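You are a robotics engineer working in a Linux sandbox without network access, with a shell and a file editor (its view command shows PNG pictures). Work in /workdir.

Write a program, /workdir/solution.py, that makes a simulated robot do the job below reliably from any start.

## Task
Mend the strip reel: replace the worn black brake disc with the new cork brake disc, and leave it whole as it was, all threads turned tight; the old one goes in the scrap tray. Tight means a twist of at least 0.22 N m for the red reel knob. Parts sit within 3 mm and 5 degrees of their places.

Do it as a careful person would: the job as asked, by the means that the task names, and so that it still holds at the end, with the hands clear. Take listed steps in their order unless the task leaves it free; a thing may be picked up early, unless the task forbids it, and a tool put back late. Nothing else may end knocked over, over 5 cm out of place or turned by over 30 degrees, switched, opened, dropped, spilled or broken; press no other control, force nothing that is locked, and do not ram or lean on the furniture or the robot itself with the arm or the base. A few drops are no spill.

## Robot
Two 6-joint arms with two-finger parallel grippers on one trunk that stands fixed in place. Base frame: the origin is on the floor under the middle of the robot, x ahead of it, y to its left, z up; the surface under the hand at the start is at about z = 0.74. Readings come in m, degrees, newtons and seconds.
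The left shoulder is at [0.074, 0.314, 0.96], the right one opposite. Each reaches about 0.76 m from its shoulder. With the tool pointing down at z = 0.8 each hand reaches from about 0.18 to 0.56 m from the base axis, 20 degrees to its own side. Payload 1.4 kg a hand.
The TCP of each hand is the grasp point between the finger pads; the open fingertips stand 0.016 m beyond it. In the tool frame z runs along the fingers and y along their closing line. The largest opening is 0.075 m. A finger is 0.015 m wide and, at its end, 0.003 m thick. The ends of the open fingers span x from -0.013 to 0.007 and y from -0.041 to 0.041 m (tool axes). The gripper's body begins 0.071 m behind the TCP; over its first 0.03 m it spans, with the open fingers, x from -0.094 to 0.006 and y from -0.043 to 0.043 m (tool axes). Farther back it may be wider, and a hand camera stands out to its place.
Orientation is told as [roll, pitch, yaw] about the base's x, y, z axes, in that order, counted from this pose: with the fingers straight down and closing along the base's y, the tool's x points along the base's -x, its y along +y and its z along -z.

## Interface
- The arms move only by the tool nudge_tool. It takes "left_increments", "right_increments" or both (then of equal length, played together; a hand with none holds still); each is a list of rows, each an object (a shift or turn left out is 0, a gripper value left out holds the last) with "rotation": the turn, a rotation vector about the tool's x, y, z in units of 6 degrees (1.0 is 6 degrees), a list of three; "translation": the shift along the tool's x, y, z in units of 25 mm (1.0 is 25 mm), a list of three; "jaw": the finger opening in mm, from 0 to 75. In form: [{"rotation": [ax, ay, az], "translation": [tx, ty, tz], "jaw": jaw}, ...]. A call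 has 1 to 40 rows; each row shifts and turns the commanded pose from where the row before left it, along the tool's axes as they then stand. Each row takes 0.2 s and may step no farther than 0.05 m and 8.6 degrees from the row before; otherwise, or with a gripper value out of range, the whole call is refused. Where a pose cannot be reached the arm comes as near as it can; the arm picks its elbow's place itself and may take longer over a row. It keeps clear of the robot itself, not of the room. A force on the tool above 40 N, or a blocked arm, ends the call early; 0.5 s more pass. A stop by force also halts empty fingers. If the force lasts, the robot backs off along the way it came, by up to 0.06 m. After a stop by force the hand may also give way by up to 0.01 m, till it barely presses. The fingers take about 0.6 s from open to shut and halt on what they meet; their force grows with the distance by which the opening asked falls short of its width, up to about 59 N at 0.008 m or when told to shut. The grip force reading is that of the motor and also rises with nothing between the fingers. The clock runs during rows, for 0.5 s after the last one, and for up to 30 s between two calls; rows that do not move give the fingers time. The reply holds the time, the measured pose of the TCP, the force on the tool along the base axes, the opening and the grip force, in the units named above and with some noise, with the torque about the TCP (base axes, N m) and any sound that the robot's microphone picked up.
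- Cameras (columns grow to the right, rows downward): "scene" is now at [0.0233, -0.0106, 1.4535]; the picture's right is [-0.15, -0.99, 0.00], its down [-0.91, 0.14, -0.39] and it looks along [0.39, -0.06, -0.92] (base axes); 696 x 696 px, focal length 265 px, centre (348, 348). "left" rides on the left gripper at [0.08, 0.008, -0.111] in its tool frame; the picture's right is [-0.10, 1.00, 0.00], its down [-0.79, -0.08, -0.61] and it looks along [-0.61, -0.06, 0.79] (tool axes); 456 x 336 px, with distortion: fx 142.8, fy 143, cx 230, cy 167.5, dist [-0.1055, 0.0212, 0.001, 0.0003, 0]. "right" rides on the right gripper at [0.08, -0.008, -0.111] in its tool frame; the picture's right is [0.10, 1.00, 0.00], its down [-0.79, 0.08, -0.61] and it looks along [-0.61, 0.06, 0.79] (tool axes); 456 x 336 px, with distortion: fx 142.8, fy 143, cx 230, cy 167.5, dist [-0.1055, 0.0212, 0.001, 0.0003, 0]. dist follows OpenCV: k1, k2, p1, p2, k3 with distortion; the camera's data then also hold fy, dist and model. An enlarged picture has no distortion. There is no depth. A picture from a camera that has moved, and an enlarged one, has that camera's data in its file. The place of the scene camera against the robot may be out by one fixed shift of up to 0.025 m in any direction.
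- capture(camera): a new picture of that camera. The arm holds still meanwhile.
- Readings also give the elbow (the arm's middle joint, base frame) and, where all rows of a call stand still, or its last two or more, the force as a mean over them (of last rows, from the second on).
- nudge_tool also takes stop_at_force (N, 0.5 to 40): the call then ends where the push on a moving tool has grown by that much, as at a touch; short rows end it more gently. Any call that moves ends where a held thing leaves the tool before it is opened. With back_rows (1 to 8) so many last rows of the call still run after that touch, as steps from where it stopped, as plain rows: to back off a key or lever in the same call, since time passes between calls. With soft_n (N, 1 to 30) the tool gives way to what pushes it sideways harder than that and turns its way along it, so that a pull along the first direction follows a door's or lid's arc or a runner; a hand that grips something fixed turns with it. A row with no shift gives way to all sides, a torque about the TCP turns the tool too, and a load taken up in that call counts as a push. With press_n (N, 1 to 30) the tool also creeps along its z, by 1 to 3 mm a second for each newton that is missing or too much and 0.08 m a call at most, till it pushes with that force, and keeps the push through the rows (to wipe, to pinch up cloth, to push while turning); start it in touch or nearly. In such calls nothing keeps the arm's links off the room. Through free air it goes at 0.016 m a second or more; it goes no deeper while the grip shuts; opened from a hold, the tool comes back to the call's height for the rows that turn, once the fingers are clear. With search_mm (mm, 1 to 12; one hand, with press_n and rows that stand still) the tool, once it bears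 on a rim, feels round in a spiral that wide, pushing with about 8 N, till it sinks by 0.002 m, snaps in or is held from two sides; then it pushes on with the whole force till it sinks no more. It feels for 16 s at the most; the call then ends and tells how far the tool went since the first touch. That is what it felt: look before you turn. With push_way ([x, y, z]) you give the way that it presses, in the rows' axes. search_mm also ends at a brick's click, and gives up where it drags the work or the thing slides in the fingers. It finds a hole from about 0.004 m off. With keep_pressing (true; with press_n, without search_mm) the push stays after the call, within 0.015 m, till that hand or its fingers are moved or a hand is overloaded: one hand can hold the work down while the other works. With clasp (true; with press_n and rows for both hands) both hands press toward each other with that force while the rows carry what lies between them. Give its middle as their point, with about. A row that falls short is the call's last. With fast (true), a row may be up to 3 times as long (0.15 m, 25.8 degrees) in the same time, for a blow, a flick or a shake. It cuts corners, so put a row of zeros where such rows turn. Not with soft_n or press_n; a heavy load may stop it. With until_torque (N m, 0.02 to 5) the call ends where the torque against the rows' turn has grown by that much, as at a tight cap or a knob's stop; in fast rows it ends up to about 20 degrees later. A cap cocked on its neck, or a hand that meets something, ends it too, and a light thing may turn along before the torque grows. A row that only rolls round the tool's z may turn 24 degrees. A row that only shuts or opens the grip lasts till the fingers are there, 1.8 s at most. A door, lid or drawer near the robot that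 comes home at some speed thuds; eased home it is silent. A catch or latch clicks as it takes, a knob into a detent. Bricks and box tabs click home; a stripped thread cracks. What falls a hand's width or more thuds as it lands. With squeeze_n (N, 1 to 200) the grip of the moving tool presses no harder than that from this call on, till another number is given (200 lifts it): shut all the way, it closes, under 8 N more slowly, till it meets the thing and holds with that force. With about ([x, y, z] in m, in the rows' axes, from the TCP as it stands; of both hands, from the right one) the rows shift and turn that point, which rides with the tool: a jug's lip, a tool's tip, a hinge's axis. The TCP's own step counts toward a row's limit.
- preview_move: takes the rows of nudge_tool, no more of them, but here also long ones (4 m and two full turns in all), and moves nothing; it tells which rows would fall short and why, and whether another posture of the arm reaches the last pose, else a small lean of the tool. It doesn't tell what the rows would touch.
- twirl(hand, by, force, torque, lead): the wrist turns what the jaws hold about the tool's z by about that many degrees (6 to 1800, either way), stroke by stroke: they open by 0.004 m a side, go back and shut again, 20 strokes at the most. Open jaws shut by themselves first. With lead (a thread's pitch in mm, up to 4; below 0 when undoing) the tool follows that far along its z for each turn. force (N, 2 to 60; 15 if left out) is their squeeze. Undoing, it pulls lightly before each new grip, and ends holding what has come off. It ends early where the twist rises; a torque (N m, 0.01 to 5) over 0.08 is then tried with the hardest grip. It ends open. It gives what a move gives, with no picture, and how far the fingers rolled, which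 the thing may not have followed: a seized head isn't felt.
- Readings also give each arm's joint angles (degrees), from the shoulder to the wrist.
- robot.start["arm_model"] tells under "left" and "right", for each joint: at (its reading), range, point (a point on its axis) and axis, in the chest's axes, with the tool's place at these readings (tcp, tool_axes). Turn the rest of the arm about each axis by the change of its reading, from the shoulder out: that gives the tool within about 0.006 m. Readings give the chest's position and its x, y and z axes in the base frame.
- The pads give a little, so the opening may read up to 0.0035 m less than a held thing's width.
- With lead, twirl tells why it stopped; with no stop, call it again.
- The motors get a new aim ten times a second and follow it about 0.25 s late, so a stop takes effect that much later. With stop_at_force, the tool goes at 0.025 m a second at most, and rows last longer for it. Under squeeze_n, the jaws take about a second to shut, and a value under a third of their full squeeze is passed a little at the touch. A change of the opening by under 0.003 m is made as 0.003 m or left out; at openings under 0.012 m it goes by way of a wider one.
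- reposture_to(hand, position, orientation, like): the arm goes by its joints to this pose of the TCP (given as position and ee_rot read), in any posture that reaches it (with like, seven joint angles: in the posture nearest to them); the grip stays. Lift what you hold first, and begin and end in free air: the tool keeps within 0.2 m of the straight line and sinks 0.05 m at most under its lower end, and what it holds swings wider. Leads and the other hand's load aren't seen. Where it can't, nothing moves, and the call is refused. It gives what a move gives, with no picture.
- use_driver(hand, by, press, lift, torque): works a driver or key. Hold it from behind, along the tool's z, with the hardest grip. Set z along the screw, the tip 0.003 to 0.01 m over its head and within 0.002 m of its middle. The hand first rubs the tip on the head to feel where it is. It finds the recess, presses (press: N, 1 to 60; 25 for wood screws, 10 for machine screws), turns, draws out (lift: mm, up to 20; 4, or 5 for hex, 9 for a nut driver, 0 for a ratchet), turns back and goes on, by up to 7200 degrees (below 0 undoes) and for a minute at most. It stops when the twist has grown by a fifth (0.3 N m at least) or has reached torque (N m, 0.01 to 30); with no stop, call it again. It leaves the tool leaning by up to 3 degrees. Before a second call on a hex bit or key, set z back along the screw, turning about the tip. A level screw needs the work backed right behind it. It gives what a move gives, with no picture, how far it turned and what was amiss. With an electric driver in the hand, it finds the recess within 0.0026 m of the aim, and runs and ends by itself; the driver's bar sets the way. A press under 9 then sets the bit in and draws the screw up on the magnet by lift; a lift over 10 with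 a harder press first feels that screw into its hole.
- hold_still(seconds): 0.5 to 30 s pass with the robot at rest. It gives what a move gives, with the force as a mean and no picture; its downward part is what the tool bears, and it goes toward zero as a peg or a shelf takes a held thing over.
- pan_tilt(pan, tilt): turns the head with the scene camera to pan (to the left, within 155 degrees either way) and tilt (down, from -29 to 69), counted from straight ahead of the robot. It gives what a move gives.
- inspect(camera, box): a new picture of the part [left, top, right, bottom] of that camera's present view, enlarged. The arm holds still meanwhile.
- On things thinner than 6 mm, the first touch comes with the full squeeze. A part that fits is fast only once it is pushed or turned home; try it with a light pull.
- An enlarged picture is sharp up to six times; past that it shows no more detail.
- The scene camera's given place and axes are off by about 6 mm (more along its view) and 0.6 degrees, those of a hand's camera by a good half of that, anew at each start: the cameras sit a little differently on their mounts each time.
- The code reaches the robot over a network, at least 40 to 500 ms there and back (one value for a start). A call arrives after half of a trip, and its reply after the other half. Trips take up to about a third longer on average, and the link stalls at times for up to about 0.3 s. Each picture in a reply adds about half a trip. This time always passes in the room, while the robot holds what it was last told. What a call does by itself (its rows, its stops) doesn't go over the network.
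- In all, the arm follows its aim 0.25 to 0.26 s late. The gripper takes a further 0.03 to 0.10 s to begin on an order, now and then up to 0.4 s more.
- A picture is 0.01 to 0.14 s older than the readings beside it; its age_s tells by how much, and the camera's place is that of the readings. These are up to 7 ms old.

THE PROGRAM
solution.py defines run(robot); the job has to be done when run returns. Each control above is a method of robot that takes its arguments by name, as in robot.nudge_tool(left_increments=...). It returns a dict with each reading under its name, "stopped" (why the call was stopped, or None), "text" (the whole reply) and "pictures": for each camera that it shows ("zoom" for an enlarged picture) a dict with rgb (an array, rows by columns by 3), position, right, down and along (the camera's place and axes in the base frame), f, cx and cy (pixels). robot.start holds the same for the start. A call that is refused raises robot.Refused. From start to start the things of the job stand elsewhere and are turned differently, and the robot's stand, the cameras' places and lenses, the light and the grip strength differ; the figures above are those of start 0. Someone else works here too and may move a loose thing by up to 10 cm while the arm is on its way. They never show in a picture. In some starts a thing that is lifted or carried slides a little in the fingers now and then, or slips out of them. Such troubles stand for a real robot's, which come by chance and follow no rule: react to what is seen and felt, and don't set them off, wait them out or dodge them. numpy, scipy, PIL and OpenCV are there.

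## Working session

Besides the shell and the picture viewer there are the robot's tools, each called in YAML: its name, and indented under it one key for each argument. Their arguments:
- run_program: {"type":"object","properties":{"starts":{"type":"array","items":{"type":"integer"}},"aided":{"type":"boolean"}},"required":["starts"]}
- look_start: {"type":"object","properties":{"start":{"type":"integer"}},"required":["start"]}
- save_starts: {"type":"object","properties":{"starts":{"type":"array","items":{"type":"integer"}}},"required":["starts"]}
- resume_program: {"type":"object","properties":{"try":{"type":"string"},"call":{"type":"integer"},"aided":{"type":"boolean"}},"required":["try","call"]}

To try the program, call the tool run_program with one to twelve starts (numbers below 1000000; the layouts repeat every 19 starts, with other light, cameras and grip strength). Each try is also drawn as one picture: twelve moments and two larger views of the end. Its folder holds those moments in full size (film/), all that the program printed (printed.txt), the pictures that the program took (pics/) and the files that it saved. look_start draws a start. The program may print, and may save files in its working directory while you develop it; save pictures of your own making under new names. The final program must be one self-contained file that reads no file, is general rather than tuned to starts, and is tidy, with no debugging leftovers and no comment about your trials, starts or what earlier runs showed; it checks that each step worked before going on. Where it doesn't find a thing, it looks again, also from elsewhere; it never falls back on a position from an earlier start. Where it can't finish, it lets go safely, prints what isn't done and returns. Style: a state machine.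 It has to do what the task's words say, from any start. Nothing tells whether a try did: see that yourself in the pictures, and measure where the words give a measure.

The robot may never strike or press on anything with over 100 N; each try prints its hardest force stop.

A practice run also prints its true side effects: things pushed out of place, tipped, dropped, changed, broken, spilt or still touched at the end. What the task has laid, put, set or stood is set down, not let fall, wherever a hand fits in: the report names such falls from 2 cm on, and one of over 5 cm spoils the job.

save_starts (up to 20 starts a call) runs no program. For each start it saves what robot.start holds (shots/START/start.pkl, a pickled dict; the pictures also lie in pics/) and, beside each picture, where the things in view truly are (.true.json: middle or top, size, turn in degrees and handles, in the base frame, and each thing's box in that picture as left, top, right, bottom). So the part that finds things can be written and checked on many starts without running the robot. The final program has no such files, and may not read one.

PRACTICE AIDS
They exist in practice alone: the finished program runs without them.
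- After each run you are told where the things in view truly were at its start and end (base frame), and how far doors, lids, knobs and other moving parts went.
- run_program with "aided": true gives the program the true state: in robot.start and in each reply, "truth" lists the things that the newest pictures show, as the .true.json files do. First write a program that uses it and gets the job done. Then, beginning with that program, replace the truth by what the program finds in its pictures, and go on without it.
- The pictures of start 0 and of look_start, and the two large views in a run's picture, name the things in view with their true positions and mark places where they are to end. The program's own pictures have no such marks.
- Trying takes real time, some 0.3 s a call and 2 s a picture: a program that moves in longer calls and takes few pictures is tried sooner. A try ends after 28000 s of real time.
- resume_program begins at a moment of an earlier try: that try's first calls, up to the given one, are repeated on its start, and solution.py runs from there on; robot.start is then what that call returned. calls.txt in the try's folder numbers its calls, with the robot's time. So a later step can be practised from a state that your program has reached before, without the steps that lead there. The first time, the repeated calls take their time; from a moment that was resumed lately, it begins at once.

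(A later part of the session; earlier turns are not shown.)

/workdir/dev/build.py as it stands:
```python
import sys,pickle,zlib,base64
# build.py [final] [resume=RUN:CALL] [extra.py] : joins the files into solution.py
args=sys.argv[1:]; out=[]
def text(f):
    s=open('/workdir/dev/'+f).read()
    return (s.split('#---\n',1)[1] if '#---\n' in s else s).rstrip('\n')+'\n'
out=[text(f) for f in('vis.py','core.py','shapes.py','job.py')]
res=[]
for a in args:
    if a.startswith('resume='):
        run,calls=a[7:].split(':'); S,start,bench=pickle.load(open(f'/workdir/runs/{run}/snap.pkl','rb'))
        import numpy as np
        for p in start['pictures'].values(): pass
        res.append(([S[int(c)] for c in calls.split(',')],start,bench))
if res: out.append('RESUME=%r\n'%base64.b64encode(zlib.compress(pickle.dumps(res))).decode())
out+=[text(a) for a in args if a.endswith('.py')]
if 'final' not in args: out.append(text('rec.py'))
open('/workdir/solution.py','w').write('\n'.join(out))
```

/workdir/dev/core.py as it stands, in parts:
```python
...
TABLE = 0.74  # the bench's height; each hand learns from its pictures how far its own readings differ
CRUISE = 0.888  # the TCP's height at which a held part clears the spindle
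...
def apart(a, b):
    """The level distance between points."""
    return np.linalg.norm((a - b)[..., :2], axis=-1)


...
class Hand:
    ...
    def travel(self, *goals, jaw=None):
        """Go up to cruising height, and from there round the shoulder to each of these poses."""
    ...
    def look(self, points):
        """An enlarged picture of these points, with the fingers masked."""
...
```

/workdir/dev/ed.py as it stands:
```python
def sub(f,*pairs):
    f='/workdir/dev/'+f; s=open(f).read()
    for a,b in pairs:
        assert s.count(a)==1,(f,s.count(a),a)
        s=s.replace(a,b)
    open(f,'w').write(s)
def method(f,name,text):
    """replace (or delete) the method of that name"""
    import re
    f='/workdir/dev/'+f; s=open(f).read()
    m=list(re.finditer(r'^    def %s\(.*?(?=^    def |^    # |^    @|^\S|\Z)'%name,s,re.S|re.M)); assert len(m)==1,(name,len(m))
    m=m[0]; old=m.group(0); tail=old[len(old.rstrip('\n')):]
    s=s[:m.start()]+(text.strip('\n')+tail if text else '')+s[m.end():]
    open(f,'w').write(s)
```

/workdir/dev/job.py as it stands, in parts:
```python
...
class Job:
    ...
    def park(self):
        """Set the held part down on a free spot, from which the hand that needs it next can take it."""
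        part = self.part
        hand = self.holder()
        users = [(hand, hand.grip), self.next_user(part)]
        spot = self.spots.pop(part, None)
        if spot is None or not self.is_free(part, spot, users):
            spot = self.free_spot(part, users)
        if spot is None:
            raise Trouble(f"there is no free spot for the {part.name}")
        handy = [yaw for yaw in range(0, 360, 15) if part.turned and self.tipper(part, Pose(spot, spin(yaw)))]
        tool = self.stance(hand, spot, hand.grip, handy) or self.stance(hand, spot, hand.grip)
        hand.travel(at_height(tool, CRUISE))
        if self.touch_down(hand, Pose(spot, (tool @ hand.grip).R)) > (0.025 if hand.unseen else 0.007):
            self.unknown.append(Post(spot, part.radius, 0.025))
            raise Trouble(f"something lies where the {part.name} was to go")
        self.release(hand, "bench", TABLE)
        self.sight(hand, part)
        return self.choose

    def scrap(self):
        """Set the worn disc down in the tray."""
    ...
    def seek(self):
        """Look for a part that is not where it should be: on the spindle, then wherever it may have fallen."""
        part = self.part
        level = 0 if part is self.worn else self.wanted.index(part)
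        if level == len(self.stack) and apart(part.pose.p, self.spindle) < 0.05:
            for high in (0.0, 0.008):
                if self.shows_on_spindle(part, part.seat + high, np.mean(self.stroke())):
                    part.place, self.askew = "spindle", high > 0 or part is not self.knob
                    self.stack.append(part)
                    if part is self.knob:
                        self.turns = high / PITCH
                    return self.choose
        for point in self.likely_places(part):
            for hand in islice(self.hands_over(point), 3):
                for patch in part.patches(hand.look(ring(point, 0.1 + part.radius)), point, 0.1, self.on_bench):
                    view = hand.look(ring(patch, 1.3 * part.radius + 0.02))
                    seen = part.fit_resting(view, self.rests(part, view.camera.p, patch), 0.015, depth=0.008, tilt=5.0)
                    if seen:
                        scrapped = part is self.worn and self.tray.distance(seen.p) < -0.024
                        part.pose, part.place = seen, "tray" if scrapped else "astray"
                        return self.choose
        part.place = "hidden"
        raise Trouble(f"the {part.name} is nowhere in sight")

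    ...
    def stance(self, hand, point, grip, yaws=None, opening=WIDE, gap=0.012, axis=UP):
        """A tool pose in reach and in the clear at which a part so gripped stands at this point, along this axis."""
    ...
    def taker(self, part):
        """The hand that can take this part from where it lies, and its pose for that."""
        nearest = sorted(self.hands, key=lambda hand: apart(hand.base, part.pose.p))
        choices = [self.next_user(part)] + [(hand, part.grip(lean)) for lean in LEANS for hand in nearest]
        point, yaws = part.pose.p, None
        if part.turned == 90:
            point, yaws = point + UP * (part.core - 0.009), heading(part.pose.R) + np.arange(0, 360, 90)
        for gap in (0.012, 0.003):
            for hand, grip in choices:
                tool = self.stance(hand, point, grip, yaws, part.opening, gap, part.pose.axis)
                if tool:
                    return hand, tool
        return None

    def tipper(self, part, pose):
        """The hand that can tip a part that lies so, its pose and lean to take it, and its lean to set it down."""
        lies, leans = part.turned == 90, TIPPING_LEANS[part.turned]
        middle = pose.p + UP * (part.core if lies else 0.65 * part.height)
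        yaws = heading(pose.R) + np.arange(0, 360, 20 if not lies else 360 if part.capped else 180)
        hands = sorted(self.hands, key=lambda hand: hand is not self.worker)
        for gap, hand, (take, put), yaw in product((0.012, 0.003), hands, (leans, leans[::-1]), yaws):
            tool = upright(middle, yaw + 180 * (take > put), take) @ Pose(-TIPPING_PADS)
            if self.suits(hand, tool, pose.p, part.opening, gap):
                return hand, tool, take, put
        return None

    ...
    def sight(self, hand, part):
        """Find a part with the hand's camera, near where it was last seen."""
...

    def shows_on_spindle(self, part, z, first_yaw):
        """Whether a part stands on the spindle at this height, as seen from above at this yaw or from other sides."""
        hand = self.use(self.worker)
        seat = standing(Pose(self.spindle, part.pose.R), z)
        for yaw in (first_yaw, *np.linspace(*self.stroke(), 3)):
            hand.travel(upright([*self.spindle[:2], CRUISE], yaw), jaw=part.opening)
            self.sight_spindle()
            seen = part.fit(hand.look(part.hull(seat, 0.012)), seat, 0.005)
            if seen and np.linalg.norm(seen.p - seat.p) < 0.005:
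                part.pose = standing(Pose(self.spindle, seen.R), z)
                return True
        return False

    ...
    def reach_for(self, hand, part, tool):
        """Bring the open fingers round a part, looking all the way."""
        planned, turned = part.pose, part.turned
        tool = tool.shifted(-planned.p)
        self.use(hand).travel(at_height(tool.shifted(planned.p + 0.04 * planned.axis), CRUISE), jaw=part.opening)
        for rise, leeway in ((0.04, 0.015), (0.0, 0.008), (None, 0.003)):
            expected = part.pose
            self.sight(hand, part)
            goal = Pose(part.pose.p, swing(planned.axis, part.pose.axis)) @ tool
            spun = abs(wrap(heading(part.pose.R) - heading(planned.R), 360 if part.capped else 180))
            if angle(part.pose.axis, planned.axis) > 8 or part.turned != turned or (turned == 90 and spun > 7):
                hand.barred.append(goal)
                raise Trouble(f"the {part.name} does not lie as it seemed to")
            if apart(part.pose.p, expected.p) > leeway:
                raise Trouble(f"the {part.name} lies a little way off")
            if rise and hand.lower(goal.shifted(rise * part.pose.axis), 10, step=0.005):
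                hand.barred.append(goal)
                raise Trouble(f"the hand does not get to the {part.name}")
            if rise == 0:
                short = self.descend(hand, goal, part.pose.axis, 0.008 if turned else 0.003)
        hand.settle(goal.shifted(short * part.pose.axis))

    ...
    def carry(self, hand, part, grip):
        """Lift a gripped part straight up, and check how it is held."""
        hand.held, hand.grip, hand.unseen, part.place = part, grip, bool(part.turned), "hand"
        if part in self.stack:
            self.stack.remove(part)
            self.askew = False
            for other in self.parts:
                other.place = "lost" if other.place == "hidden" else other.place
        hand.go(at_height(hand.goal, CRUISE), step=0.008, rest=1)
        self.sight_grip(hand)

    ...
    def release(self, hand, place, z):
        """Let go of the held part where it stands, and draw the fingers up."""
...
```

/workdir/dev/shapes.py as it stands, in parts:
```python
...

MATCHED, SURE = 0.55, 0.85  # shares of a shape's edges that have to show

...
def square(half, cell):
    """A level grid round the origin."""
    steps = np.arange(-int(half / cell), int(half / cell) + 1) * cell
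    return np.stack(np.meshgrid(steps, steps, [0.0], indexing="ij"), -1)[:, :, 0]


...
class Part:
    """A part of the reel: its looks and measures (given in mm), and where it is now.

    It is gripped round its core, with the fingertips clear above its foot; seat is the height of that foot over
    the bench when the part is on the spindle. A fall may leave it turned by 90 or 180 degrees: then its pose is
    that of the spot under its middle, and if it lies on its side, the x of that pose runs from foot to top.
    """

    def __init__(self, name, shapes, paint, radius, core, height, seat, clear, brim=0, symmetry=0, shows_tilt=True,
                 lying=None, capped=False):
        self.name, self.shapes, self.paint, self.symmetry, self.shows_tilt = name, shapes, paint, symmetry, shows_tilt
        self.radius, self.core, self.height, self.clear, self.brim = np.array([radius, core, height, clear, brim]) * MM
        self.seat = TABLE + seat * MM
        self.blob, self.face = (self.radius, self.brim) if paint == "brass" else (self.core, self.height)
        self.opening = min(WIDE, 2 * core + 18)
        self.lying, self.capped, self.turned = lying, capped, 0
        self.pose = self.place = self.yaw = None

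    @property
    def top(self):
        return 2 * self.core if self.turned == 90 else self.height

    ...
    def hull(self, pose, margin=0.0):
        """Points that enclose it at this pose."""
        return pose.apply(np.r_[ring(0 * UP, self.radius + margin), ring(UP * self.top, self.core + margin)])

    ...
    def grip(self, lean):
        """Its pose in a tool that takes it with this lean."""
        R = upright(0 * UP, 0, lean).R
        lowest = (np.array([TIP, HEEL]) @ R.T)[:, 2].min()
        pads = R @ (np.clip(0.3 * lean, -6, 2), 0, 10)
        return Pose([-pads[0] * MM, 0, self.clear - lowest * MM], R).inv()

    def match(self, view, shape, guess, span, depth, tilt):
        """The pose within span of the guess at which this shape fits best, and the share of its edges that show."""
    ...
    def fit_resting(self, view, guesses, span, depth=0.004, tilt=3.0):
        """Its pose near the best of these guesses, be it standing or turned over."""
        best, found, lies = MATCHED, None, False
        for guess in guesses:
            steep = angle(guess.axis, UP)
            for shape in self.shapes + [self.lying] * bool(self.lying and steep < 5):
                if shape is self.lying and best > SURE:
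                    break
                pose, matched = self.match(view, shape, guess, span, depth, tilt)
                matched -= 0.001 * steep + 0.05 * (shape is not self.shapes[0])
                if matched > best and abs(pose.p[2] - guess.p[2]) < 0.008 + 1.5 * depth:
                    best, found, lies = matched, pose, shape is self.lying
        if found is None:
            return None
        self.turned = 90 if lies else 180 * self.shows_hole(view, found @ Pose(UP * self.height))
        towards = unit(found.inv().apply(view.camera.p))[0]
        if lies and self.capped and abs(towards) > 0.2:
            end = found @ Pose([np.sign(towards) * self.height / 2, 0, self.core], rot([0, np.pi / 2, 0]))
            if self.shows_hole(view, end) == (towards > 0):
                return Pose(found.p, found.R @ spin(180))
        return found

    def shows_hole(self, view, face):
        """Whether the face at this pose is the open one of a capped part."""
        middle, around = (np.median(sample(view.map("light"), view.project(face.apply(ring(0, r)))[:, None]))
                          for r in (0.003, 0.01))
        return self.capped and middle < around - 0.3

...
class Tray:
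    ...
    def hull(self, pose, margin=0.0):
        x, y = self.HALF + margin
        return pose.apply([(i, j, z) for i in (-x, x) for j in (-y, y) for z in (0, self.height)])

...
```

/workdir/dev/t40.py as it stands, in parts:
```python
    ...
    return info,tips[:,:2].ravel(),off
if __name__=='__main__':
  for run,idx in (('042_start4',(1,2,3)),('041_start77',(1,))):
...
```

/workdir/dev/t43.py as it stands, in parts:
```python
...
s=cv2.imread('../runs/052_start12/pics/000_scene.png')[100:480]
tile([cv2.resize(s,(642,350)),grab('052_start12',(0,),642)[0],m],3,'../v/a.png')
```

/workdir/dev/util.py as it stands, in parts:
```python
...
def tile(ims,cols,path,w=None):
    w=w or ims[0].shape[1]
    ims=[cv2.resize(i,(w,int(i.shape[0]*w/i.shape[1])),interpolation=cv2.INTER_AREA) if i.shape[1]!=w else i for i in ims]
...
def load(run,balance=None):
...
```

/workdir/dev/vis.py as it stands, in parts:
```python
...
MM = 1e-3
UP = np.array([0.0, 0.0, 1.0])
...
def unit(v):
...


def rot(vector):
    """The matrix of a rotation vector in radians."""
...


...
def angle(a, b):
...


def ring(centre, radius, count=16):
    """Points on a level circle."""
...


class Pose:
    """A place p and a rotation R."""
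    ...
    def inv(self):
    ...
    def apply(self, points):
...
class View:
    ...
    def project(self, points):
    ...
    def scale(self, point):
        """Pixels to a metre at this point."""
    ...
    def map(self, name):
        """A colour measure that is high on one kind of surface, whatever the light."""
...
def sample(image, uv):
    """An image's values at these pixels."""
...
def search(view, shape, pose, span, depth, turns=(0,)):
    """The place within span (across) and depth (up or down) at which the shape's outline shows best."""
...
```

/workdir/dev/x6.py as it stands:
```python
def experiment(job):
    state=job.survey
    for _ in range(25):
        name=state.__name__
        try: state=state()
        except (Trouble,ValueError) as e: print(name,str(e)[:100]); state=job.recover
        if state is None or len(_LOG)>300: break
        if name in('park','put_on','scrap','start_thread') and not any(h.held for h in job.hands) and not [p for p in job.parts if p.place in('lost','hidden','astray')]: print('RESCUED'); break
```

```bash
cd /workdir/dev; sed -n 176,357p vis.py
```

```text
# Fitting shapes to edges

class Shape:
    """The edges of an upright part, in mm, with the origin in the middle of its foot; rough is how far they stray."""

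    def __init__(self, rough=0.0):
        self.edges, self.solids, self.rough = [], [], rough

    def rim(self, colour, r, z, half=0, hole=False):
        """A circle: all of it, the half towards the camera (1) or the other half (-1)."""
        def points(eye):
            out = ring(0, 1, int(np.clip(3 * r, 40, 160)))
            out = out[half * (out @ eye - r) >= 0]
            return out * r + UP * z, np.cross(UP, out), -out if hole else out
        self.edges.append((colour, points))
        return self

    def end(self, colour, r, z):
        """The part of a cylinder's outline that its end at this distance from its middle makes."""
        def points(eye):
            out = ring(0, 1, 40)
            out = out[(out @ eye > r) != (eye[2] / z > 1)]
            return out * r + UP * z, np.cross(UP, out), out + UP * np.sign(z)
        self.edges.append((colour, points))
        return self

    def laid(self, r):
        """This cylinder, given round its middle, as it lies on its side along x."""
        lying = Pose(UP * r, rot([0, np.pi / 2, 0]))

        def points(eye, make):
            where, along, out = make(lying.inv().apply(eye))
            return lying.apply(where), along @ lying.R.T, out @ lying.R.T
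        self.edges = [(colour, partial(points, make=make)) for colour, make in self.edges]
        return self

    def wall(self, colour, r, z0, z1):
        """The two straight lines of a cylinder's outline."""
        def points(eye):
            far = np.hypot(*eye[:2])
            a = np.arctan2(eye[1], eye[0]) + np.array([-1, 1]) * np.arccos(min(r / far, 1))
            z = np.arange(z0 + 1, z1 - 0.9, 2.0) if far > 1.3 * r else np.zeros(0)
            out = np.repeat(np.c_[np.cos(a), np.sin(a), 0 * a], len(z), 0)
            return out * r + np.outer(np.tile(z, 2), UP), 0 * out + UP, out
        self.edges.append((colour, points))
        return self

    def bar(self, colour, a, b, out, thickness=0.0):
        """A straight edge: its foot where its side faces the camera, else its top."""
        a, b = np.array(a, float), np.array(b, float)
        count = max(2, int(np.linalg.norm(b - a) / 3))
        p = a + np.outer((np.arange(count) + 0.5) / count, b - a)

        def points(eye):
            return p + UP * thickness * ((eye - a) @ out < 0), 0 * p + unit(b - a), 0 * p + out
        self.edges.append((colour, points))
        return self

    def solid(self, r, z0, z1):
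        """A cylinder that hides the edges behind it."""
        self.solids.append((r, z0, z1))
        return self

    def drum(self, colour, r, z0, z1):
        """The outline of a cylinder."""
        return self.rim(colour, r, z1, -1).rim(colour, r, z0, 1).wall(colour, r, z0, z1).solid(r, z0, z1)

    def hides(self, points, eye):
        hidden = np.zeros(len(points), bool)
        ray = eye - points
        nearest = -(points[:, :2] * ray[:, :2]).sum(1) / (ray[:, :2] ** 2).sum(1)
        for r, z0, z1 in self.solids:
            t0, t1 = (np.maximum((z - points[:, 2]) / ray[:, 2], 0) for z in (z0, z1))
            across = points[:, :2] + np.clip(nearest, t0, t1)[:, None] * ray[:, :2]
            hidden |= (t1 > 0.004) & (np.linalg.norm(across, axis=1) < r - 0.3)
        return hidden

    def outline(self, view, pose, whole=False):
        """The edge points in sight, with their pixels, their normals in the picture and their edges' numbers."""
        eye = pose.inv().apply(view.camera.p) / MM
        found = [make(eye) for _, make in self.edges]
        points, along, out = (np.concatenate(x) for x in zip(*found))
        edge = np.repeat(np.arange(len(found)), [len(x[0]) for x in found])
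        uv, ahead, aside = (view.project(pose.apply((points + 0.1 * step) * MM)) for step in (0, along, out))
        normal = unit((ahead - uv)[:, ::-1] * [1, -1] + 1e-12)
        normal *= np.sign((normal * (aside - uv)).sum(1))[:, None]
        keep = (view.shows(uv) | whole) & ~self.hides(points, eye)
        return points[keep] * MM, uv[keep], normal[keep], edge[keep]


def find_edges(view, shape, uv, normal, edge, reach):
    """How far along each normal the expected change of colour lies, and how strong it is."""
    t = np.arange(-np.ceil(reach) - 3, np.ceil(reach) + 3.1, 0.5)
    side = normal[:, ::-1] * [1, -1]
    grid = (uv[:, None, None] + t[:, None, None] * normal[:, None, None]
            + np.array([-1.2, 0, 1.2])[:, None] * side[:, None, None])
    colours = np.array([c for c, _ in shape.edges])[edge]
    profile = np.zeros(grid.shape[:2], np.float32)
    for colour in set(colours):
        profile[colours == colour] = sample(view.map(colour), grid[colours == colour]).mean(2)
    fall = -8 * gaussian_filter1d(profile, 1.6, axis=1, order=1)
    best = np.argmax(np.minimum(fall, 0.6 + 0.1 * fall) * np.exp(-0.5 * (t / reach) ** 2) * (abs(t) <= reach), 1)
    rows = np.arange(len(uv))
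    strength = fall[rows, best]
    rgb = sample(view.rgb, grid).mean(2)
    change = np.linalg.norm(gaussian_filter1d(rgb, 1.6, axis=1, order=1), axis=2)
    peak = np.argmax(change * (abs(t - t[best][:, None]) <= 1.6), 1).clip(1, len(t) - 2)
    a, b, c = (change[rows, peak + k] for k in (-1, 0, 1))
    strength[(b < a) | (b < c)] = 0
    return t[peak] + 0.25 * (a - c) / np.minimum(a - 2 * b + c, -1e-6), strength


def nudged(pose, x):
    """A pose shifted by the first three values (mm) and turned by the last three."""
    return Pose(pose.p + x[:3] * MM, rot(np.radians(x[3:])) @ pose.R)


def refine(view, shape, pose, loose=(30, 30, 30, 5, 5, 0), prior=None, reaches=(3, 2, 1.2, 0.8, 0.6)):
    """The pose that fits a shape to the picture's edges, and the share of them that match.

    Loose tells how far (mm, degrees) it may be from the prior.
    """
    prior = prior or pose
    stiff = 1 / np.maximum(loose, 1e-3)
    x = np.r_[(pose.p - prior.p) / MM, np.degrees(Rotation.from_matrix(pose.R @ prior.R.T).as_rotvec())]
    share = 0.0
    rough = shape.rough * MM * view.scale(pose.p)
    for reach in reaches:
        pose = nudged(prior, x)
        points, uv, normal, edge = shape.outline(view, pose)
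        if len(points) < 12:
            return pose, 0.0
        reach = max(2.0, 2 * rough, reach * MM * view.scale(pose.p))
        offset, strength = find_edges(view, shape, uv, normal, edge, reach)
        seen = (normal * uv).sum(1) + offset
        trust = np.clip((strength - 0.06) / 0.15, 0, 1)

        def misses(y):
            return (normal * view.project(nudged(prior, y).apply(points))).sum(1) - seen

        for width in (0.6, 0.35, 0.22, 0.22):
            miss = misses(x)
            slope = np.stack([(misses(x + 0.01 * e) - miss) / 0.01 for e in np.eye(6)], 1)
            weight = trust / (1 + (miss / max(0.5, 1.5 * rough, width * reach)) ** 2) ** 2
            x = x - np.linalg.solve(slope.T @ (slope * weight[:, None]) + np.diag(stiff ** 2),
                                    slope.T @ (weight * miss) + stiff ** 2 * x)
        share = np.mean((abs(misses(x)) < max(1.3, rough)) & (trust > 0.3))
    return nudged(prior, x), share


def search(view, shape, pose, span, depth, turns=(0,)):
    """The place within span (across) and depth (up or down) at which the shape's outline shows best."""
    pixels = view.scale(pose.p)
    step = max(span / 22, 1.5 / pixels)
    blur = max(1.0, 0.6 * step * pixels)
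    across = np.arange(-span, span + step / 2, step)
    sight = unit(view.camera.p - pose.p)
    shifts = np.stack(np.meshgrid(across, across, [0.0]), -1).reshape(-1, 3)
    slopes = {}
    for colour in {c for c, _ in shape.edges}:
        image = cv2.GaussianBlur(view.map(colour), (0, 0), blur)
        slopes[colour] = np.dstack([cv2.Sobel(image, -1, 1, 0), cv2.Sobel(image, -1, 0, 1)]) * (blur * 2.5 / 8)
    best = (-1.0, pose)
    for turn in turns:
        for lift in np.linspace(-depth, depth, 2 * int(depth / 0.004) + 1):
            start = Pose(pose.p + sight * lift / sight[2], pose.R @ spin(turn))
            points, _, normal, edge = shape.outline(view, start, whole=True)
            pick = np.linspace(0, len(points) - 1, min(len(points), 110)).astype(int)
            uv = view.project(start.apply(points[pick]) + shifts[:, None])
            colours = np.array([c for c, _ in shape.edges])[edge[pick]]
            match = np.zeros(uv.shape[:2])
            for colour in set(colours):
                own = colours == colour
                slope = sample(slopes[colour], uv[:, own])
                size = np.linalg.norm(slope, axis=2) + 1e-6
                facing = np.maximum(-(slope * normal[pick][own]).sum(2) / size, 0)
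                match[:, own] = facing ** 6 * size / (size + 0.25)
            shown = view.shows(uv)
            score = (match * shown).sum(1) / np.maximum(shown.sum(1), 0.6 * len(pick))
            if score.max() > best[0]:
                best = (score.max(), start.shifted(shifts[score.argmax()]))
    return best[1]
```

```bash
cd /workdir/dev; cat util.py | head -50; grep -c 'knob.*TURNED' ../runs/*/trace.txt | grep -v ':0'
```

```text
import pickle,glob,sys,numpy as np,cv2
np.set_printoptions(precision=2,suppress=True,linewidth=200)
def draw(view,items,k=1,tag=''):
    im=cv2.resize(np.clip(view.rgb,0,255).astype(np.uint8)[...,::-1],None,fx=k,fy=k,interpolation=cv2.INTER_CUBIC).copy()
    for j,(shape,pose) in enumerate(items):
        _,uv,_,_=shape.outline(view,pose)
        for u in uv: cv2.circle(im,tuple(np.rint(((u+.5)*k-.5)*16).astype(int)),10,[(255,0,255),(255,255,0),(0,255,0),(255,255,255)][j%4],-1,cv2.LINE_AA,4)
    cv2.putText(im,tag,(3,14),0,0.45,(0,255,255),1)
    return im
def tile(ims,cols,path,w=None):
    w=w or ims[0].shape[1]
    ims=[cv2.resize(i,(w,int(i.shape[0]*w/i.shape[1])),interpolation=cv2.INTER_AREA) if i.shape[1]!=w else i for i in ims]
    rows=[]
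    for k in range(0,len(ims),cols):
        r=ims[k:k+cols]; H=max(i.shape[0] for i in r)
        r=np.hstack([np.pad(i,((0,H-i.shape[0]),(0,0),(0,0))) for i in r]); rows.append(np.pad(r,((0,0),(0,cols*w-r.shape[1]),(0,0))))
    cv2.imwrite(path,np.vstack(rows))
def load(run,balance=None):
    balance=int(run[:3])<=10 if balance is None else balance
    import vis
    log,vs=pickle.load(open(f'/workdir/runs/{run}/log.pkl','rb')); out=[]
    for d in vs:
        v=vis.View.__new__(vis.View); v.rgb=cv2.imdecode(d['jpg'],1).astype(np.float32); v.camera=vis.Pose(*d['cam']); v.f=d['f']; v.centre=d['centre']
        h,w=v.rgb.shape[:2]; v.free=np.unpackbits(d['free'])[:h*w].reshape(h,w); v.maps={}; v.name=d['name']; v.n=d['n']; v.fits=d['fits']
        if d['tool']: v.tool=vis.Pose(*d['tool']); v.read=vis.Pose(*d['read'])
        out.append(v)
    if balance:
        for name in {v.name for v in out}:
            g=vis.white_balance(cv2.imread(f'/workdir/runs/{run}/pics/000_{name}.png')[...,::-1].copy()).astype(np.float32)
            for v in out:
                if v.name==name: v.rgb=v.rgb*g
    return log,out
../runs/033_start7/trace.txt:12
../runs/036_start7/trace.txt:8
../runs/042_start0/trace.txt:30
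../runs/042_start2/trace.txt:12
../runs/042_start4/trace.txt:13
../runs/042_start8/trace.txt:25
../runs/042_start9/trace.txt:150
../runs/044_start106/trace.txt:5
../runs/049_start9/trace.txt:14
../runs/050_start9/trace.txt:13
../runs/051_start9/trace.txt:18
../runs/052_start16/trace.txt:13
../runs/052_start17/trace.txt:18
../runs/055_start130/trace.txt:43
```

```bash
cd /workdir/dev; cat > t45.py <<'E'
# gather the views of turned knobs
from util import *
import re, job as J
out=[]
for run in '033_start7 036_start7 042_start0 042_start2 042_start4 042_start8 042_start9 044_start106 049_start9 050_start9 051_start9 052_start16 052_start17 055_start130'.split():
    log,V=load(run); last={}
    for l in open(f'../runs/{run}/trace.txt'):
        m=re.match(r'\s+fit v(\d+) knob \[',l)
        if m:
            t=re.search(r'TURNED (\d+)',l); tr=re.search(r'true (.*)',l)
            last[int(m[1])]=(int(t[1]) if t else 0,tr and tr[1].strip())
    prev=None
    for i,(turned,tr) in last.items():
        v=V[i]; f=[p for n,p,g in v.fits if 'knob' in n and p is not None]
        if not f or f[-1][0][2]>0.8: continue
        key=(tuple(np.round(v.camera.p/0.02)),tuple(np.round(f[-1][0]/0.02)),turned)
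        if key in [o['key'] for o in out if o['run']==run]: continue
        v.maps={}; out.append(dict(run=run,i=i,view=v,pose=f[-1],turned=turned,true=tr,key=key))
pickle.dump(out,open('/tmp/knobs.pkl','wb')); print(len(out))
from collections import Counter; print(Counter((o['run'],o['turned']) for o in out))
E
python3 t45.py; sed -n 118,135p vis.py
```

```text
234
Counter({('042_start8', 90): 24, ('052_start17', 90): 18, ('055_start130', 90): 17, ('042_start8', 0): 13, ('052_start16', 90): 13, ('042_start0', 90): 12, ('042_start2', 90): 12, ('051_start9', 90): 12, ('042_start0', 0): 10, ('042_start2', 0): 10, ('052_start16', 0): 9, ('044_start106', 0): 8, ('049_start9', 180): 8, ('050_start9', 180): 8, ('033_start7', 90): 7, ('042_start0', 180): 6, ('042_start4', 90): 5, ('042_start9', 0): 5, ('044_start106', 90): 5, ('033_start7', 180): 4, ('036_start7', 180): 4, ('036_start7', 90): 4, ('042_start4', 180): 4, ('051_start9', 180): 4, ('042_start9', 180): 3, ('055_start130', 0): 3, ('051_start9', 0): 2, ('052_start17', 0): 2, ('036_start7', 0): 1, ('042_start4', 0): 1})
        inside = (ij >= margin).all(-1) & (ij[..., 0] < w - margin) & (ij[..., 1] < h - margin)
        return inside & (self.free[np.clip(ij[..., 1], 0, h - 1), np.clip(ij[..., 0], 0, w - 1)] > 0)

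    def map(self, name):
        """A colour measure that is high on one kind of surface, whatever the light."""
        if name not in self.maps:
            r, g, b = cv2.split(cv2.GaussianBlur(self.rgb, (0, 0), 0.7))
            total, bright = r + g + b + 25, np.maximum(r, g) + 12
            self.maps[name] = {
                "warm": lambda: 4.0 * (r - g) / total,
                "yellow": lambda: 3.0 * (np.minimum(r, g) - b) / total,
                "dark": lambda: -np.log(bright),
                "black": lambda: -0.6 * np.log(bright) - 2.5 * (abs(r - g) + np.maximum(g - b, 0)) / total,
                "light": lambda: np.log(r + 12),
            }[name]()
        return self.maps[name]

    def cover(self, points):
```

```bash
cd /workdir/dev; cat > t46.py <<'E'
from util import *
import job as J
from job import *
K=pickle.load(open('/tmp/knobs.pkl','rb'))
def face_of(o):
    v=o['view']; p=Pose(*o['pose'])
    if o['turned']==90:
        t=unit(p.inv().apply(v.camera.p)-UP*0.0187)[0]
        return p@Pose([np.sign(t)*0.01,0,0.0187],rot([0,np.pi/2,0])),t
    return p@Pose(UP*0.02),unit(v.camera.p-p.p)[2]
def feats(v,face):
    m=v.map('light')
    old=[np.median(sample(m,v.project(face.apply(ring(0,r)))[:,None])) for r in(0.003,0.01)]
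    c=square(0.005,0.0005).reshape(-1,1,3)
    a=sample(m,v.project(face.apply(c+ring(0,0.0025)))); b=sample(m,v.project(face.apply(c+ring(0,0.0075,24))))
    d=np.percentile(b,20,axis=1)-np.median(a,1)
    return old[1]-old[0],d.max()
if __name__=='__main__':
    R=[]
    for o in K:
        f,t=face_of(o)
        if abs(t)<0.15: continue
        R.append((feats(o['view'],f),t,o,f))
    R.sort(key=lambda r:r[0][1]); ims=[]
    print(len(R),np.round([r[0][1] for r in R],2))
    sel=[r for r in R if 0.04<r[0][1]<0.62]
    for (a,b),t,o,f in sel[:90]:
        v=o['view']; uv=v.project(f.p); s=int(v.scale(f.p)*0.026)
        im=cv2.getRectSubPix(v.rgb.astype(np.float32),(2*s,2*s),tuple(map(float,uv))); im=cv2.resize((im*1.5).clip(0,255).astype(np.uint8)[...,::-1],(120,120))
        cv2.putText(im,'%.2f %.2f t%.1f'%(a,b,abs(t)),(1,11),0,0.4,(0,255,255),1); ims.append(im)
    tile(ims,13,'../v/a.png')
E
python3 t46.py
```

```text
193 [-0.23 -0.08 -0.08 -0.07 -0.07 -0.06 -0.06 -0.06 -0.06 -0.06 -0.06 -0.06 -0.06 -0.05 -0.05 -0.05 -0.05 -0.05 -0.05 -0.05 -0.05 -0.05 -0.05 -0.05 -0.05 -0.05 -0.04 -0.04 -0.04 -0.04 -0.04 -0.04 -0.04
 -0.04 -0.04 -0.04 -0.04 -0.04 -0.04 -0.03 -0.03 -0.03 -0.03 -0.03 -0.03 -0.03 -0.03 -0.03 -0.03 -0.03 -0.03 -0.03 -0.03 -0.03 -0.03 -0.03 -0.03 -0.03 -0.02 -0.02 -0.02 -0.02 -0.02 -0.02 -0.02 -0.02
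 -0.02 -0.02 -0.02 -0.02 -0.02 -0.02 -0.02 -0.02 -0.02 -0.02 -0.02 -0.02 -0.02 -0.02 -0.02 -0.02 -0.02 -0.01 -0.01 -0.01 -0.01 -0.01 -0.01 -0.01 -0.01 -0.01 -0.01 -0.01 -0.01 -0.01 -0.01 -0.01 -0.01
 -0.01 -0.01 -0.01 -0.01 -0.01 -0.01 -0.01 -0.01 -0.01 -0.   -0.   -0.   -0.   -0.   -0.   -0.   -0.   -0.   -0.   -0.    0.    0.    0.    0.    0.    0.    0.    0.01  0.01  0.01  0.01  0.01  0.02
  0.02  0.04  0.04  0.09  0.12  0.13  0.13  0.16  0.21  0.26  0.36  0.38  0.45  0.54  0.57  0.6   0.6   0.62  0.62  0.65  0.69  0.69  0.69  0.69  0.7   0.74  0.74  0.74  0.75  0.78  0.81  0.82  0.82
  0.83  0.83  0.84  0.85  0.86  0.86  0.86  0.86  0.86  0.88  0.89  0.89  0.89  0.91  0.92  0.92  0.92  0.93  0.96  0.98  0.99  0.99  1.01  1.02  1.06  1.14  1.2   1.21]
```

View /workdir/v/a.png

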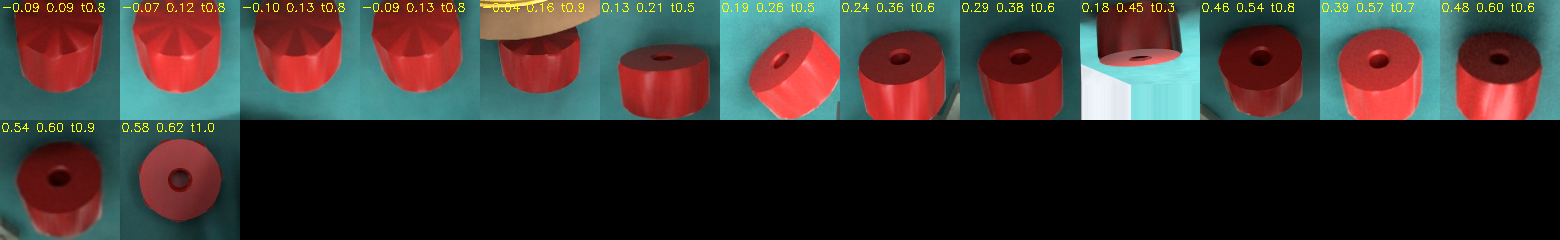

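```bash
cd /workdir/dev; cat > t47.py <<'E'
from t46 import *
R=[(feats(o['view'],face_of(o)[0]),face_of(o)[1],o) for o in K]
print('caps',np.sort([r[0][0] for r in R if r[0][1]<0.18 and abs(r[1])>0.2])[-14:])
print('holes',np.sort([r[0][0] for r in R if r[0][1]>0.18 and abs(r[1])>0.2])[:14])
print([(round(r[0][0],2),round(r[0][1],2),round(r[1],2)) for r in R if abs(r[1])<0.32 and abs(r[1])>0.12])
# scores of both attitudes in each view
from vw import PARTS
kn=PARTS['red reel knob']
for o in K:
    v=o['view']; p=Pose(*o['pose']); g=Pose([*p.p[:2],TABLE],p.R)
    a,sa=kn.match(v,kn.shapes[0],g,0.012,0.008,2.0); b,sb=kn.match(v,kn.lying,g,0.012,0.008,2.0)
    az=unit((v.camera.p-b.p)*[1,1,0])
    o['s']=(sa,(a.p[2]-TABLE)/MM,sb,(b.p[2]-TABLE)/MM,np.degrees(np.arccos(min(1,abs(az@b.R[:,0])))))
for o in K:
    s=o['s']
    if s[0]>0.5 and s[2]>0.5: print(o['run'],o['i'],o['turned'],'stand %.2f z%.0f  lie %.2f z%.0f off %.0f'%s,(o['true'] or '')[-9:])
print('lying only',np.sort([o['s'][2] for o in K if o['turned']==90])[:12])
E
time python3 t47.py | cut -c1-330 | head -90
```

```text
caps [0.02 0.02 0.02 0.02 0.02 0.02 0.03 0.03 0.03 0.03 0.03 0.04 0.04 0.07]
holes [0.13 0.18 0.19 0.24 0.29 0.34 0.37 0.39 0.43 0.46 0.48 0.49 0.54 0.57]
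[(np.float32(-0.01), np.float32(-0.03), np.float64(0.3)), (np.float32(0.04), np.float32(-0.02), np.float64(0.31)), (np.float32(-0.01), np.float32(0.02), np.float64(0.26)), (np.float32(-0.0), np.float32(-0.02), np.float64(0.32)), (np.float32(0.18), np.float32(0.45), np.float64(0.3)), (np.float32(0.03), np.float32(0.08), np.float6
033_start7 25 90 stand 0.60 z4  lie 0.92 z-0 off 3 
033_start7 26 90 stand 0.55 z10  lie 0.93 z0 off 1 
033_start7 27 90 stand 0.62 z10  lie 0.98 z-0 off 3 
033_start7 28 90 stand 0.59 z8  lie 0.98 z-1 off 1 
033_start7 29 90 stand 0.59 z12  lie 1.00 z1 off 3 
033_start7 30 90 stand 0.55 z11  lie 0.97 z2 off 4 
033_start7 32 90 stand 0.60 z7  lie 0.98 z0 off 4 
036_start7 25 90 stand 0.66 z-4  lie 0.92 z-3 off 2 
036_start7 29 0 stand 1.00 z1  lie 0.79 z-12 off 5 
042_start0 12 0 stand 0.99 z-1  lie 0.52 z-8 off 25 .] -6.0 0
042_start0 159 0 stand 1.00 z1  lie 0.60 z-8 off 0 .] -6.0 0
042_start0 160 0 stand 0.88 z1  lie 0.62 z-7 off 18 .] -6.0 0
042_start0 167 90 stand 0.51 z5  lie 0.74 z-8 off 22 ] 80.0 84
042_start0 168 90 stand 0.79 z-0  lie 0.97 z-4 off 1 ] 80.0 84
042_start0 169 90 stand 0.62 z1  lie 1.00 z-7 off 3 ] 80.0 84
042_start0 171 90 stand 0.79 z-2  lie 1.00 z-6 off 13 ] 80.0 84
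042_start0 172 90 stand 0.62 z14  lie 0.76 z2 off 0 ] 80.0 84
042_start0 173 90 stand 0.64 z-7  lie 0.74 z4 off 0 ] 80.0 84
042_start0 174 90 stand 0.66 z6  lie 0.97 z3 off 1 ] 80.0 84
042_start0 177 180 stand 0.99 z4  lie 0.83 z-3 off 1 
042_start0 178 180 stand 0.99 z3  lie 0.59 z-8 off 53 
042_start0 187 180 stand 1.00 z-1  lie 0.78 z-6 off 7 
042_start0 188 180 stand 1.00 z-0  lie 0.57 z-7 off 7 
042_start0 194 90 stand 0.85 z8  lie 1.00 z1 off 0  -11.0 84
042_start0 195 90 stand 0.62 z4  lie 1.00 z-1 off 0  -11.0 84
042_start0 199 0 stand 0.95 z1  lie 0.59 z-1 off 30 0.] 6.0 0
042_start0 200 0 stand 0.99 z1  lie 0.67 z-6 off 7 0.] 6.0 0
042_start2 133 0 stand 0.97 z1  lie 0.64 z-5 off 1 ] -34.0 0
042_start2 153 90 stand 0.59 z18  lie 0.83 z5 off 2 ] 25.0 84
042_start2 154 0 stand 0.70 z14  lie 0.66 z4 off 2 ] 25.0 84
042_start2 156 90 stand 0.70 z18  lie 0.69 z1 off 3 ] 25.0 84
042_start2 157 90 stand 0.68 z11  lie 0.81 z3 off 6 ] 25.0 84
042_start2 162 90 stand 0.86 z14  lie 0.95 z8 off 4  -56.0 84
042_start2 163 90 stand 0.64 z10  lie 0.88 z3 off 5  -56.0 84
042_start2 164 90 stand 0.53 z8  lie 0.67 z4 off 8  -56.0 84
042_start2 166 0 stand 0.96 z3  lie 0.53 z-13 off 8 ] -46.0 0
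042_start2 167 0 stand 0.97 z1  lie 0.60 z-9 off 0 ] -46.0 0
042_start2 168 0 stand 0.93 z0  lie 0.69 z-6 off 1 ] -46.0 0
042_start4 21 180 stand 1.00 z5  lie 0.75 z-2 off 1 -38.0 180
042_start4 22 180 stand 0.96 z3  lie 0.77 z-1 off 6 -38.0 180
042_start4 25 180 stand 0.97 z4  lie 0.71 z-0 off 7 -38.0 180
042_start4 28 90 stand 0.88 z10  lie 0.98 z4 off 3  -14.0 90
042_start4 29 90 stand 0.76 z7  lie 1.00 z4 off 2  -14.0 90
042_start4 30 90 stand 0.62 z9  lie 1.00 z3 off 2  -14.0 90
042_start8 12 90 stand 0.51 z-13  lie 0.86 z4 off 63  -35.0 84
042_start8 13 90 stand 0.58 z16  lie 0.74 z4 off 8  -35.0 84
042_start8 14 90 stand 0.70 z14  lie 0.76 z5 off 6  -35.0 84
042_start8 15 90 stand 0.65 z9  lie 0.86 z3 off 3  -35.0 84
042_start8 16 90 stand 0.71 z15  lie 0.84 z6 off 5  -57.0 84
042_start8 17 90 stand 0.82 z1  lie 0.95 z-4 off 3  -57.0 84
042_start8 18 90 stand 0.78 z-1  lie 0.98 z-9 off 7  -57.0 84
042_start8 19 90 stand 0.56 z-6  lie 0.62 z-10 off 4  -57.0 84
042_start8 20 90 stand 0.79 z-1  lie 0.97 z-4 off 7  -57.0 84
042_start8 21 90 stand 0.66 z-1  lie 1.00 z-9 off 11  -57.0 84
042_start8 22 90 stand 0.59 z18  lie 0.76 z6 off 3  -57.0 84
042_start8 23 90 stand 0.69 z15  lie 0.83 z6 off 5  -57.0 84
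042_start8 24 90 stand 0.59 z6  lie 0.88 z3 off 2  -57.0 84
042_start8 25 90 stand 0.74 z15  lie 0.86 z6 off 3  -42.0 84
042_start8 26 90 stand 0.79 z1  lie 0.95 z-4 off 3  -42.0 84
042_start8 27 90 stand 0.75 z0  lie 0.98 z-9 off 8  -42.0 84
042_start8 28 90 stand 0.60 z-5  lie 0.88 z-10 off 5  -42.0 84
042_start8 34 90 stand 0.80 z6  lie 0.95 z1 off 1 ] 14.0 84
042_start8 35 90 stand 0.77 z5  lie 0.97 z-3 off 6 ] 14.0 84
042_start8 36 90 stand 0.67 z1  lie 0.83 z-4 off 5 ] 14.0 84
042_start8 40 0 stand 0.96 z2  lie 0.60 z-9 off 1  -125.0 0
042_start8 41 0 stand 0.93 z1  lie 0.64 z-9 off 17  -125.0 0
042_start8 44 0 stand 0.93 z2  lie 0.55 z-7 off 3  -124.0 0
042_start8 168 0 stand 0.95 z1  lie 0.60 z-8 off 3  -124.0 0
042_start8 169 0 stand 0.95 z1  lie 0.69 z-10 off 18  -124.0 0
042_start8 192 0 stand 0.86 z2  lie 0.52 z-14 off 14 ] 111.0 0
042_start8 194 0 stand 0.92 z-0  lie 0.59 z-2 off 30 ] 111.0 0
042_start8 195 0 stand 0.90 z-0  lie 0.67 z-9 off 4 ] 111.0 0
042_start9 11 0 stand 0.64 z9  lie 0.52 z2 off 16 ] -17.0 1
042_start9 12 0 stand 0.96 z0  lie 0.60 z-9 off 5 ] -18.0 0
042_start9 140 0 stand 0.95 z2  lie 0.62 z-4 off 7 ] -18.0 0
042_start9 141 0 stand 0.99 z1  lie 0.69 z-8 off 6 ] -18.0 0
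044_start106 12 0 stand 0.95 z-3  lie 0.53 z-1 off 37 
044_start106 80 0 stand 0.92 z0  lie 0.60 z-8 off 11 
044_start106 84 90 stand 0.59 z11  lie 0.98 z-1 off 5 
044_start106 85 90 stand 0.74 z-3  lie 1.00 z-7 off 3 
044_start106 86 90 stand 0.63 z-1  lie 0.98 z-8 off 3 
044_start106 87 90 stand 0.55 z-4  lie 0.93 z-8 off 2 
044_start106 91 0 stand 0.96 z2  lie 0.60 z-6 off 2 
044_start106 92 0 stand 0.96 z2  lie 0.69 z-8 off 20 
051_start9 26 90 stand 0.60 z-1  lie 0.98 z-12 off 3 
051_start9 29 90 stand 0.70 z0  lie 0.98 z-11 off 3 
051_start9 30 90 stand 0.66 z2  lie 0.98 z-9 off 5 
real	8m20.988s
user	8m2.939s
sys	0m18.115s
```

```bash
cd /workdir/dev; cat > t48.py <<'E'
from t46 import *
from vw import PARTS
kn=PARTS['red reel knob']
for o in K:
    if o['run'] not in('055_start130',): continue
    v=o['view']; p=Pose(*o['pose']); g=Pose([*p.p[:2],TABLE],p.R)
    a,sa=kn.match(v,kn.shapes[0],g,0.012,0.008,2.0); b,sb=kn.match(v,kn.lying,g,0.012,0.008,2.0)
    az=unit((v.camera.p-b.p)*[1,1,0])
    print(o['i'],v.name[0],o['turned'],'stand %.2f z%.0f  lie %.2f z%.0f off %.0f'%(sa,(a.p[2]-TABLE)/MM,sb,(b.p[2]-TABLE)/MM,np.degrees(np.arccos(min(1,abs(az@b.R[:,0]))))),b.p[:2]/MM)
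E
time OMP_NUM_THREADS=1 python3 t48.py
```

```text
12 l 90 stand 0.40 z-11  lie 0.95 z-5 off 76 [399.56  76.31]
13 l 90 stand 0.44 z14  lie 0.72 z-15 off 6 [392.5   72.97]
14 l 90 stand 0.51 z14  lie 0.69 z-9 off 4 [393.    73.61]
15 l 0 stand 0.67 z12  lie 0.62 z-4 off 2 [395.59  74.03]
16 l 90 stand 0.30 z-3  lie 0.67 z-4 off 35 [398.38  77.61]
17 l 90 stand 0.59 z17  lie 0.78 z4 off 7 [397.68  78.18]
18 l 0 stand 0.86 z9  lie 0.93 z3 off 3 [393.32  77.3 ]
19 l 90 stand 0.40 z10  lie 0.72 z-14 off 18 [395.8   73.42]
21 r 90 stand 0.45 z-1  lie 0.91 z11 off 88 [404.9   87.35]
22 r 90 stand 0.41 z1  lie 0.98 z8 off 80 [402.41  86.95]
23 r 90 stand 0.39 z-4  lie 0.91 z9 off 81 [400.4   87.63]
24 r 90 stand 0.43 z-4  lie 0.77 z5 off 87 [344.09  25.56]
25 r 90 stand 0.70 z14  lie 0.95 z0 off 5 [343.37  18.93]
26 l 0 stand 0.85 z11  lie 0.95 z5 off 9 [339.3   17.18]
27 l 90 stand 0.56 z15  lie 0.79 z7 off 14 [338.23  16.01]
28 r 90 stand 0.82 z14  lie 0.91 z11 off 12 [348.13  30.95]
30 l 90 stand 0.81 z9  lie 0.97 z4 off 14 [339.8   16.19]
32 r 90 stand 0.77 z15  lie 0.91 z11 off 17 [348.97  31.64]
36 r 90 stand 0.78 z14  lie 0.93 z11 off 15 [348.59  31.71]
44 r 90 stand 0.79 z14  lie 0.91 z11 off 17 [348.5   31.73]
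real	0m46.645s
user	0m44.904s
sys	0m1.730s
```

```bash
cd /workdir/dev; python3 - <<'E'
from ed import *
sub('shapes.py',
("MATCHED, SURE = 0.55, 0.85","MATCHED, SURE = 0.55, 0.9"),
("""                if shape is self.lying and best > SURE:
                    break
                pose, matched = self.match(view, shape, guess, span, depth, tilt)
                matched -= 0.001 * steep + 0.05 * (shape is not self.shapes[0])
""","""                expected = self.lying if self.turned == 90 else self.shapes[0]
                if shape is self.lying and shape is not expected and best > SURE:
                    break
                pose, matched = self.match(view, shape, guess, span, depth, tilt)
                matched -= 0.001 * steep + (0.1 if expected is self.lying else 0.05) * (shape is not expected)
"""),
("        towards = unit(found.inv().apply(view.camera.p))[0]\n","        towards = unit(found.inv().apply(view.camera.p) - UP * self.core)[0]\n"),
("middle < around - 0.3","middle < around - 0.11"),
("        self.pose = self.place = self.yaw = None\n","        self.pose = self.place = self.yaw = self.reacher = None\n"),
("""that of the spot under its middle, and if it lies on its side, the x of that pose runs from foot to top.
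""","""that of the spot under its middle, and if it lies on its side, the x of that pose runs from foot to top.
    Its reacher is the hand that has begun to reach for it, and that keeps this work if it can.
"""))
sub('job.py',
("""        self.release(hand, "bench", TABLE)
        self.sight(hand, part)
""","""        self.release(hand, "bench", TABLE)
        self.sight(hand, part)
        if hand.unseen:
            self.sight_sideways(hand, part)
"""),
("""                        part.pose, part.place = seen, "tray" if scrapped else "astray"
""","""                        part.pose, part.place = seen, "tray" if scrapped else "astray"
                        self.sight_sideways(hand, part)
"""),
("""        point, yaws = part.pose.p, None
""","""        choices.sort(key=lambda choice: choice[0] is not part.reacher)
        point, yaws = part.pose.p, None
"""),
("""        hands = sorted(self.hands, key=lambda hand: hand is not self.worker)
        for gap, hand""","""        hands = sorted(self.hands, key=lambda hand: hand is not (part.reacher or self.worker))
        for gap, hand"""),
("""    def shows_on_spindle(self""",'''    def sight_sideways(self, hand, part):
        """Look at a fallen part that seems to stand from a second side: it would seem so if it lay end on."""
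        if not part.lying or part.turned == 90 or part.place == "tray" or angle(part.pose.axis, UP) > 12:
            return
        x, y, _ = part.pose.p - (hand.pose @ hand.mount).p
        yaws = np.degrees(np.arctan2(y, x)) + np.array([-120, -90, -60, 60, 90, 120])
        tool = self.stance(hand, np.r_[part.pose.p[:2], CRUISE], part.grip(0), yaws)
        if tool:
            hand.travel(tool)
            seen = part.fit_resting(hand.look(part.hull(part.pose, 0.03)), [part.pose], 0.02, depth=0.008)
            if seen and part.turned:
                part.pose, part.place = seen, "astray"

    def shows_on_spindle(self'''),
("""        planned, turned = part.pose, part.turned
""","""        planned, turned, part.reacher = part.pose, part.turned, hand
"""),
("            if apart(part.pose.p, expected.p) > leeway:\n","            if apart(part.pose.p, expected.p) > leeway + 0.003 * bool(turned):\n"),
("""        hand.held, hand.grip, hand.unseen, part.place = part, grip, bool(part.turned), "hand"
""","""        hand.held, hand.grip, hand.unseen = part, grip, bool(part.turned)
        part.place, part.reacher = "hand", None
"""))
E
grep -n "def fit_resting" -A28 shapes.py; grep -n "part.turned\b.*=\|\.turned =" job.py; python3 build.py resume=055_start130:126,171 x6.py
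```

```text
148:    def fit_resting(self, view, guesses, span, depth=0.004, tilt=3.0):
149-        """Its pose near the best of these guesses, be it standing or turned over."""
150-        best, found, lies = MATCHED, None, False
151-        for guess in guesses:
152-            steep = angle(guess.axis, UP)
153-            for shape in self.shapes + [self.lying] * bool(self.lying and steep < 5):
154-                expected = self.lying if self.turned == 90 else self.shapes[0]
155-                if shape is self.lying and shape is not expected and best > SURE:
156-                    break
157-                pose, matched = self.match(view, shape, guess, span, depth, tilt)
158-                matched -= 0.001 * steep + (0.1 if expected is self.lying else 0.05) * (shape is not expected)
159-                if matched > best and abs(pose.p[2] - guess.p[2]) < 0.008 + 1.5 * depth:
160-                    best, found, lies = matched, pose, shape is self.lying
161-        if found is None:
162-            return None
163-        self.turned = 90 if lies else 180 * self.shows_hole(view, found @ Pose(UP * self.height))
164-        towards = unit(found.inv().apply(view.camera.p) - UP * self.core)[0]
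165-        if lies and self.capped and abs(towards) > 0.2:
166-            end = found @ Pose([np.sign(towards) * self.height / 2, 0, self.core], rot([0, np.pi / 2, 0]))
167-            if self.shows_hole(view, end) == (towards > 0):
168-                return Pose(found.p, found.R @ spin(180))
169-        return found
170-
171-    def shows_hole(self, view, face):
172-        """Whether the face at this pose is the open one of a capped part."""
173-        middle, around = (np.median(sample(view.map("light"), view.project(face.apply(ring(0, r)))[:, None]))
174-                          for r in (0.003, 0.01))
175-        return self.capped and middle < around - 0.11
176-
106:        self.cork.pose, self.cork.place, self.cork.turned = standing(self.cork.pose, TABLE), "bench", 0
225:        part.turned -= 90
527:        if part.turned == 90:
538:        lies, leans = part.turned == 90, TIPPING_LEANS[part.turned]
649:        options = dict(depth=0.008 if part.turned else 0.004, tilt=2.0) if trained else dict(depth=0.02, tilt=5.0)
679:        if not part.lying or part.turned == 90 or part.place == "tray" or angle(part.pose.axis, UP) > 12:
747:        widths = (2 * part.core, part.height) if part.turned == 90 else (2 * part.core,)
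760:            if angle(part.pose.axis, planned.axis) > 8 or part.turned != turned or (turned == 90 and spun > 7):
```

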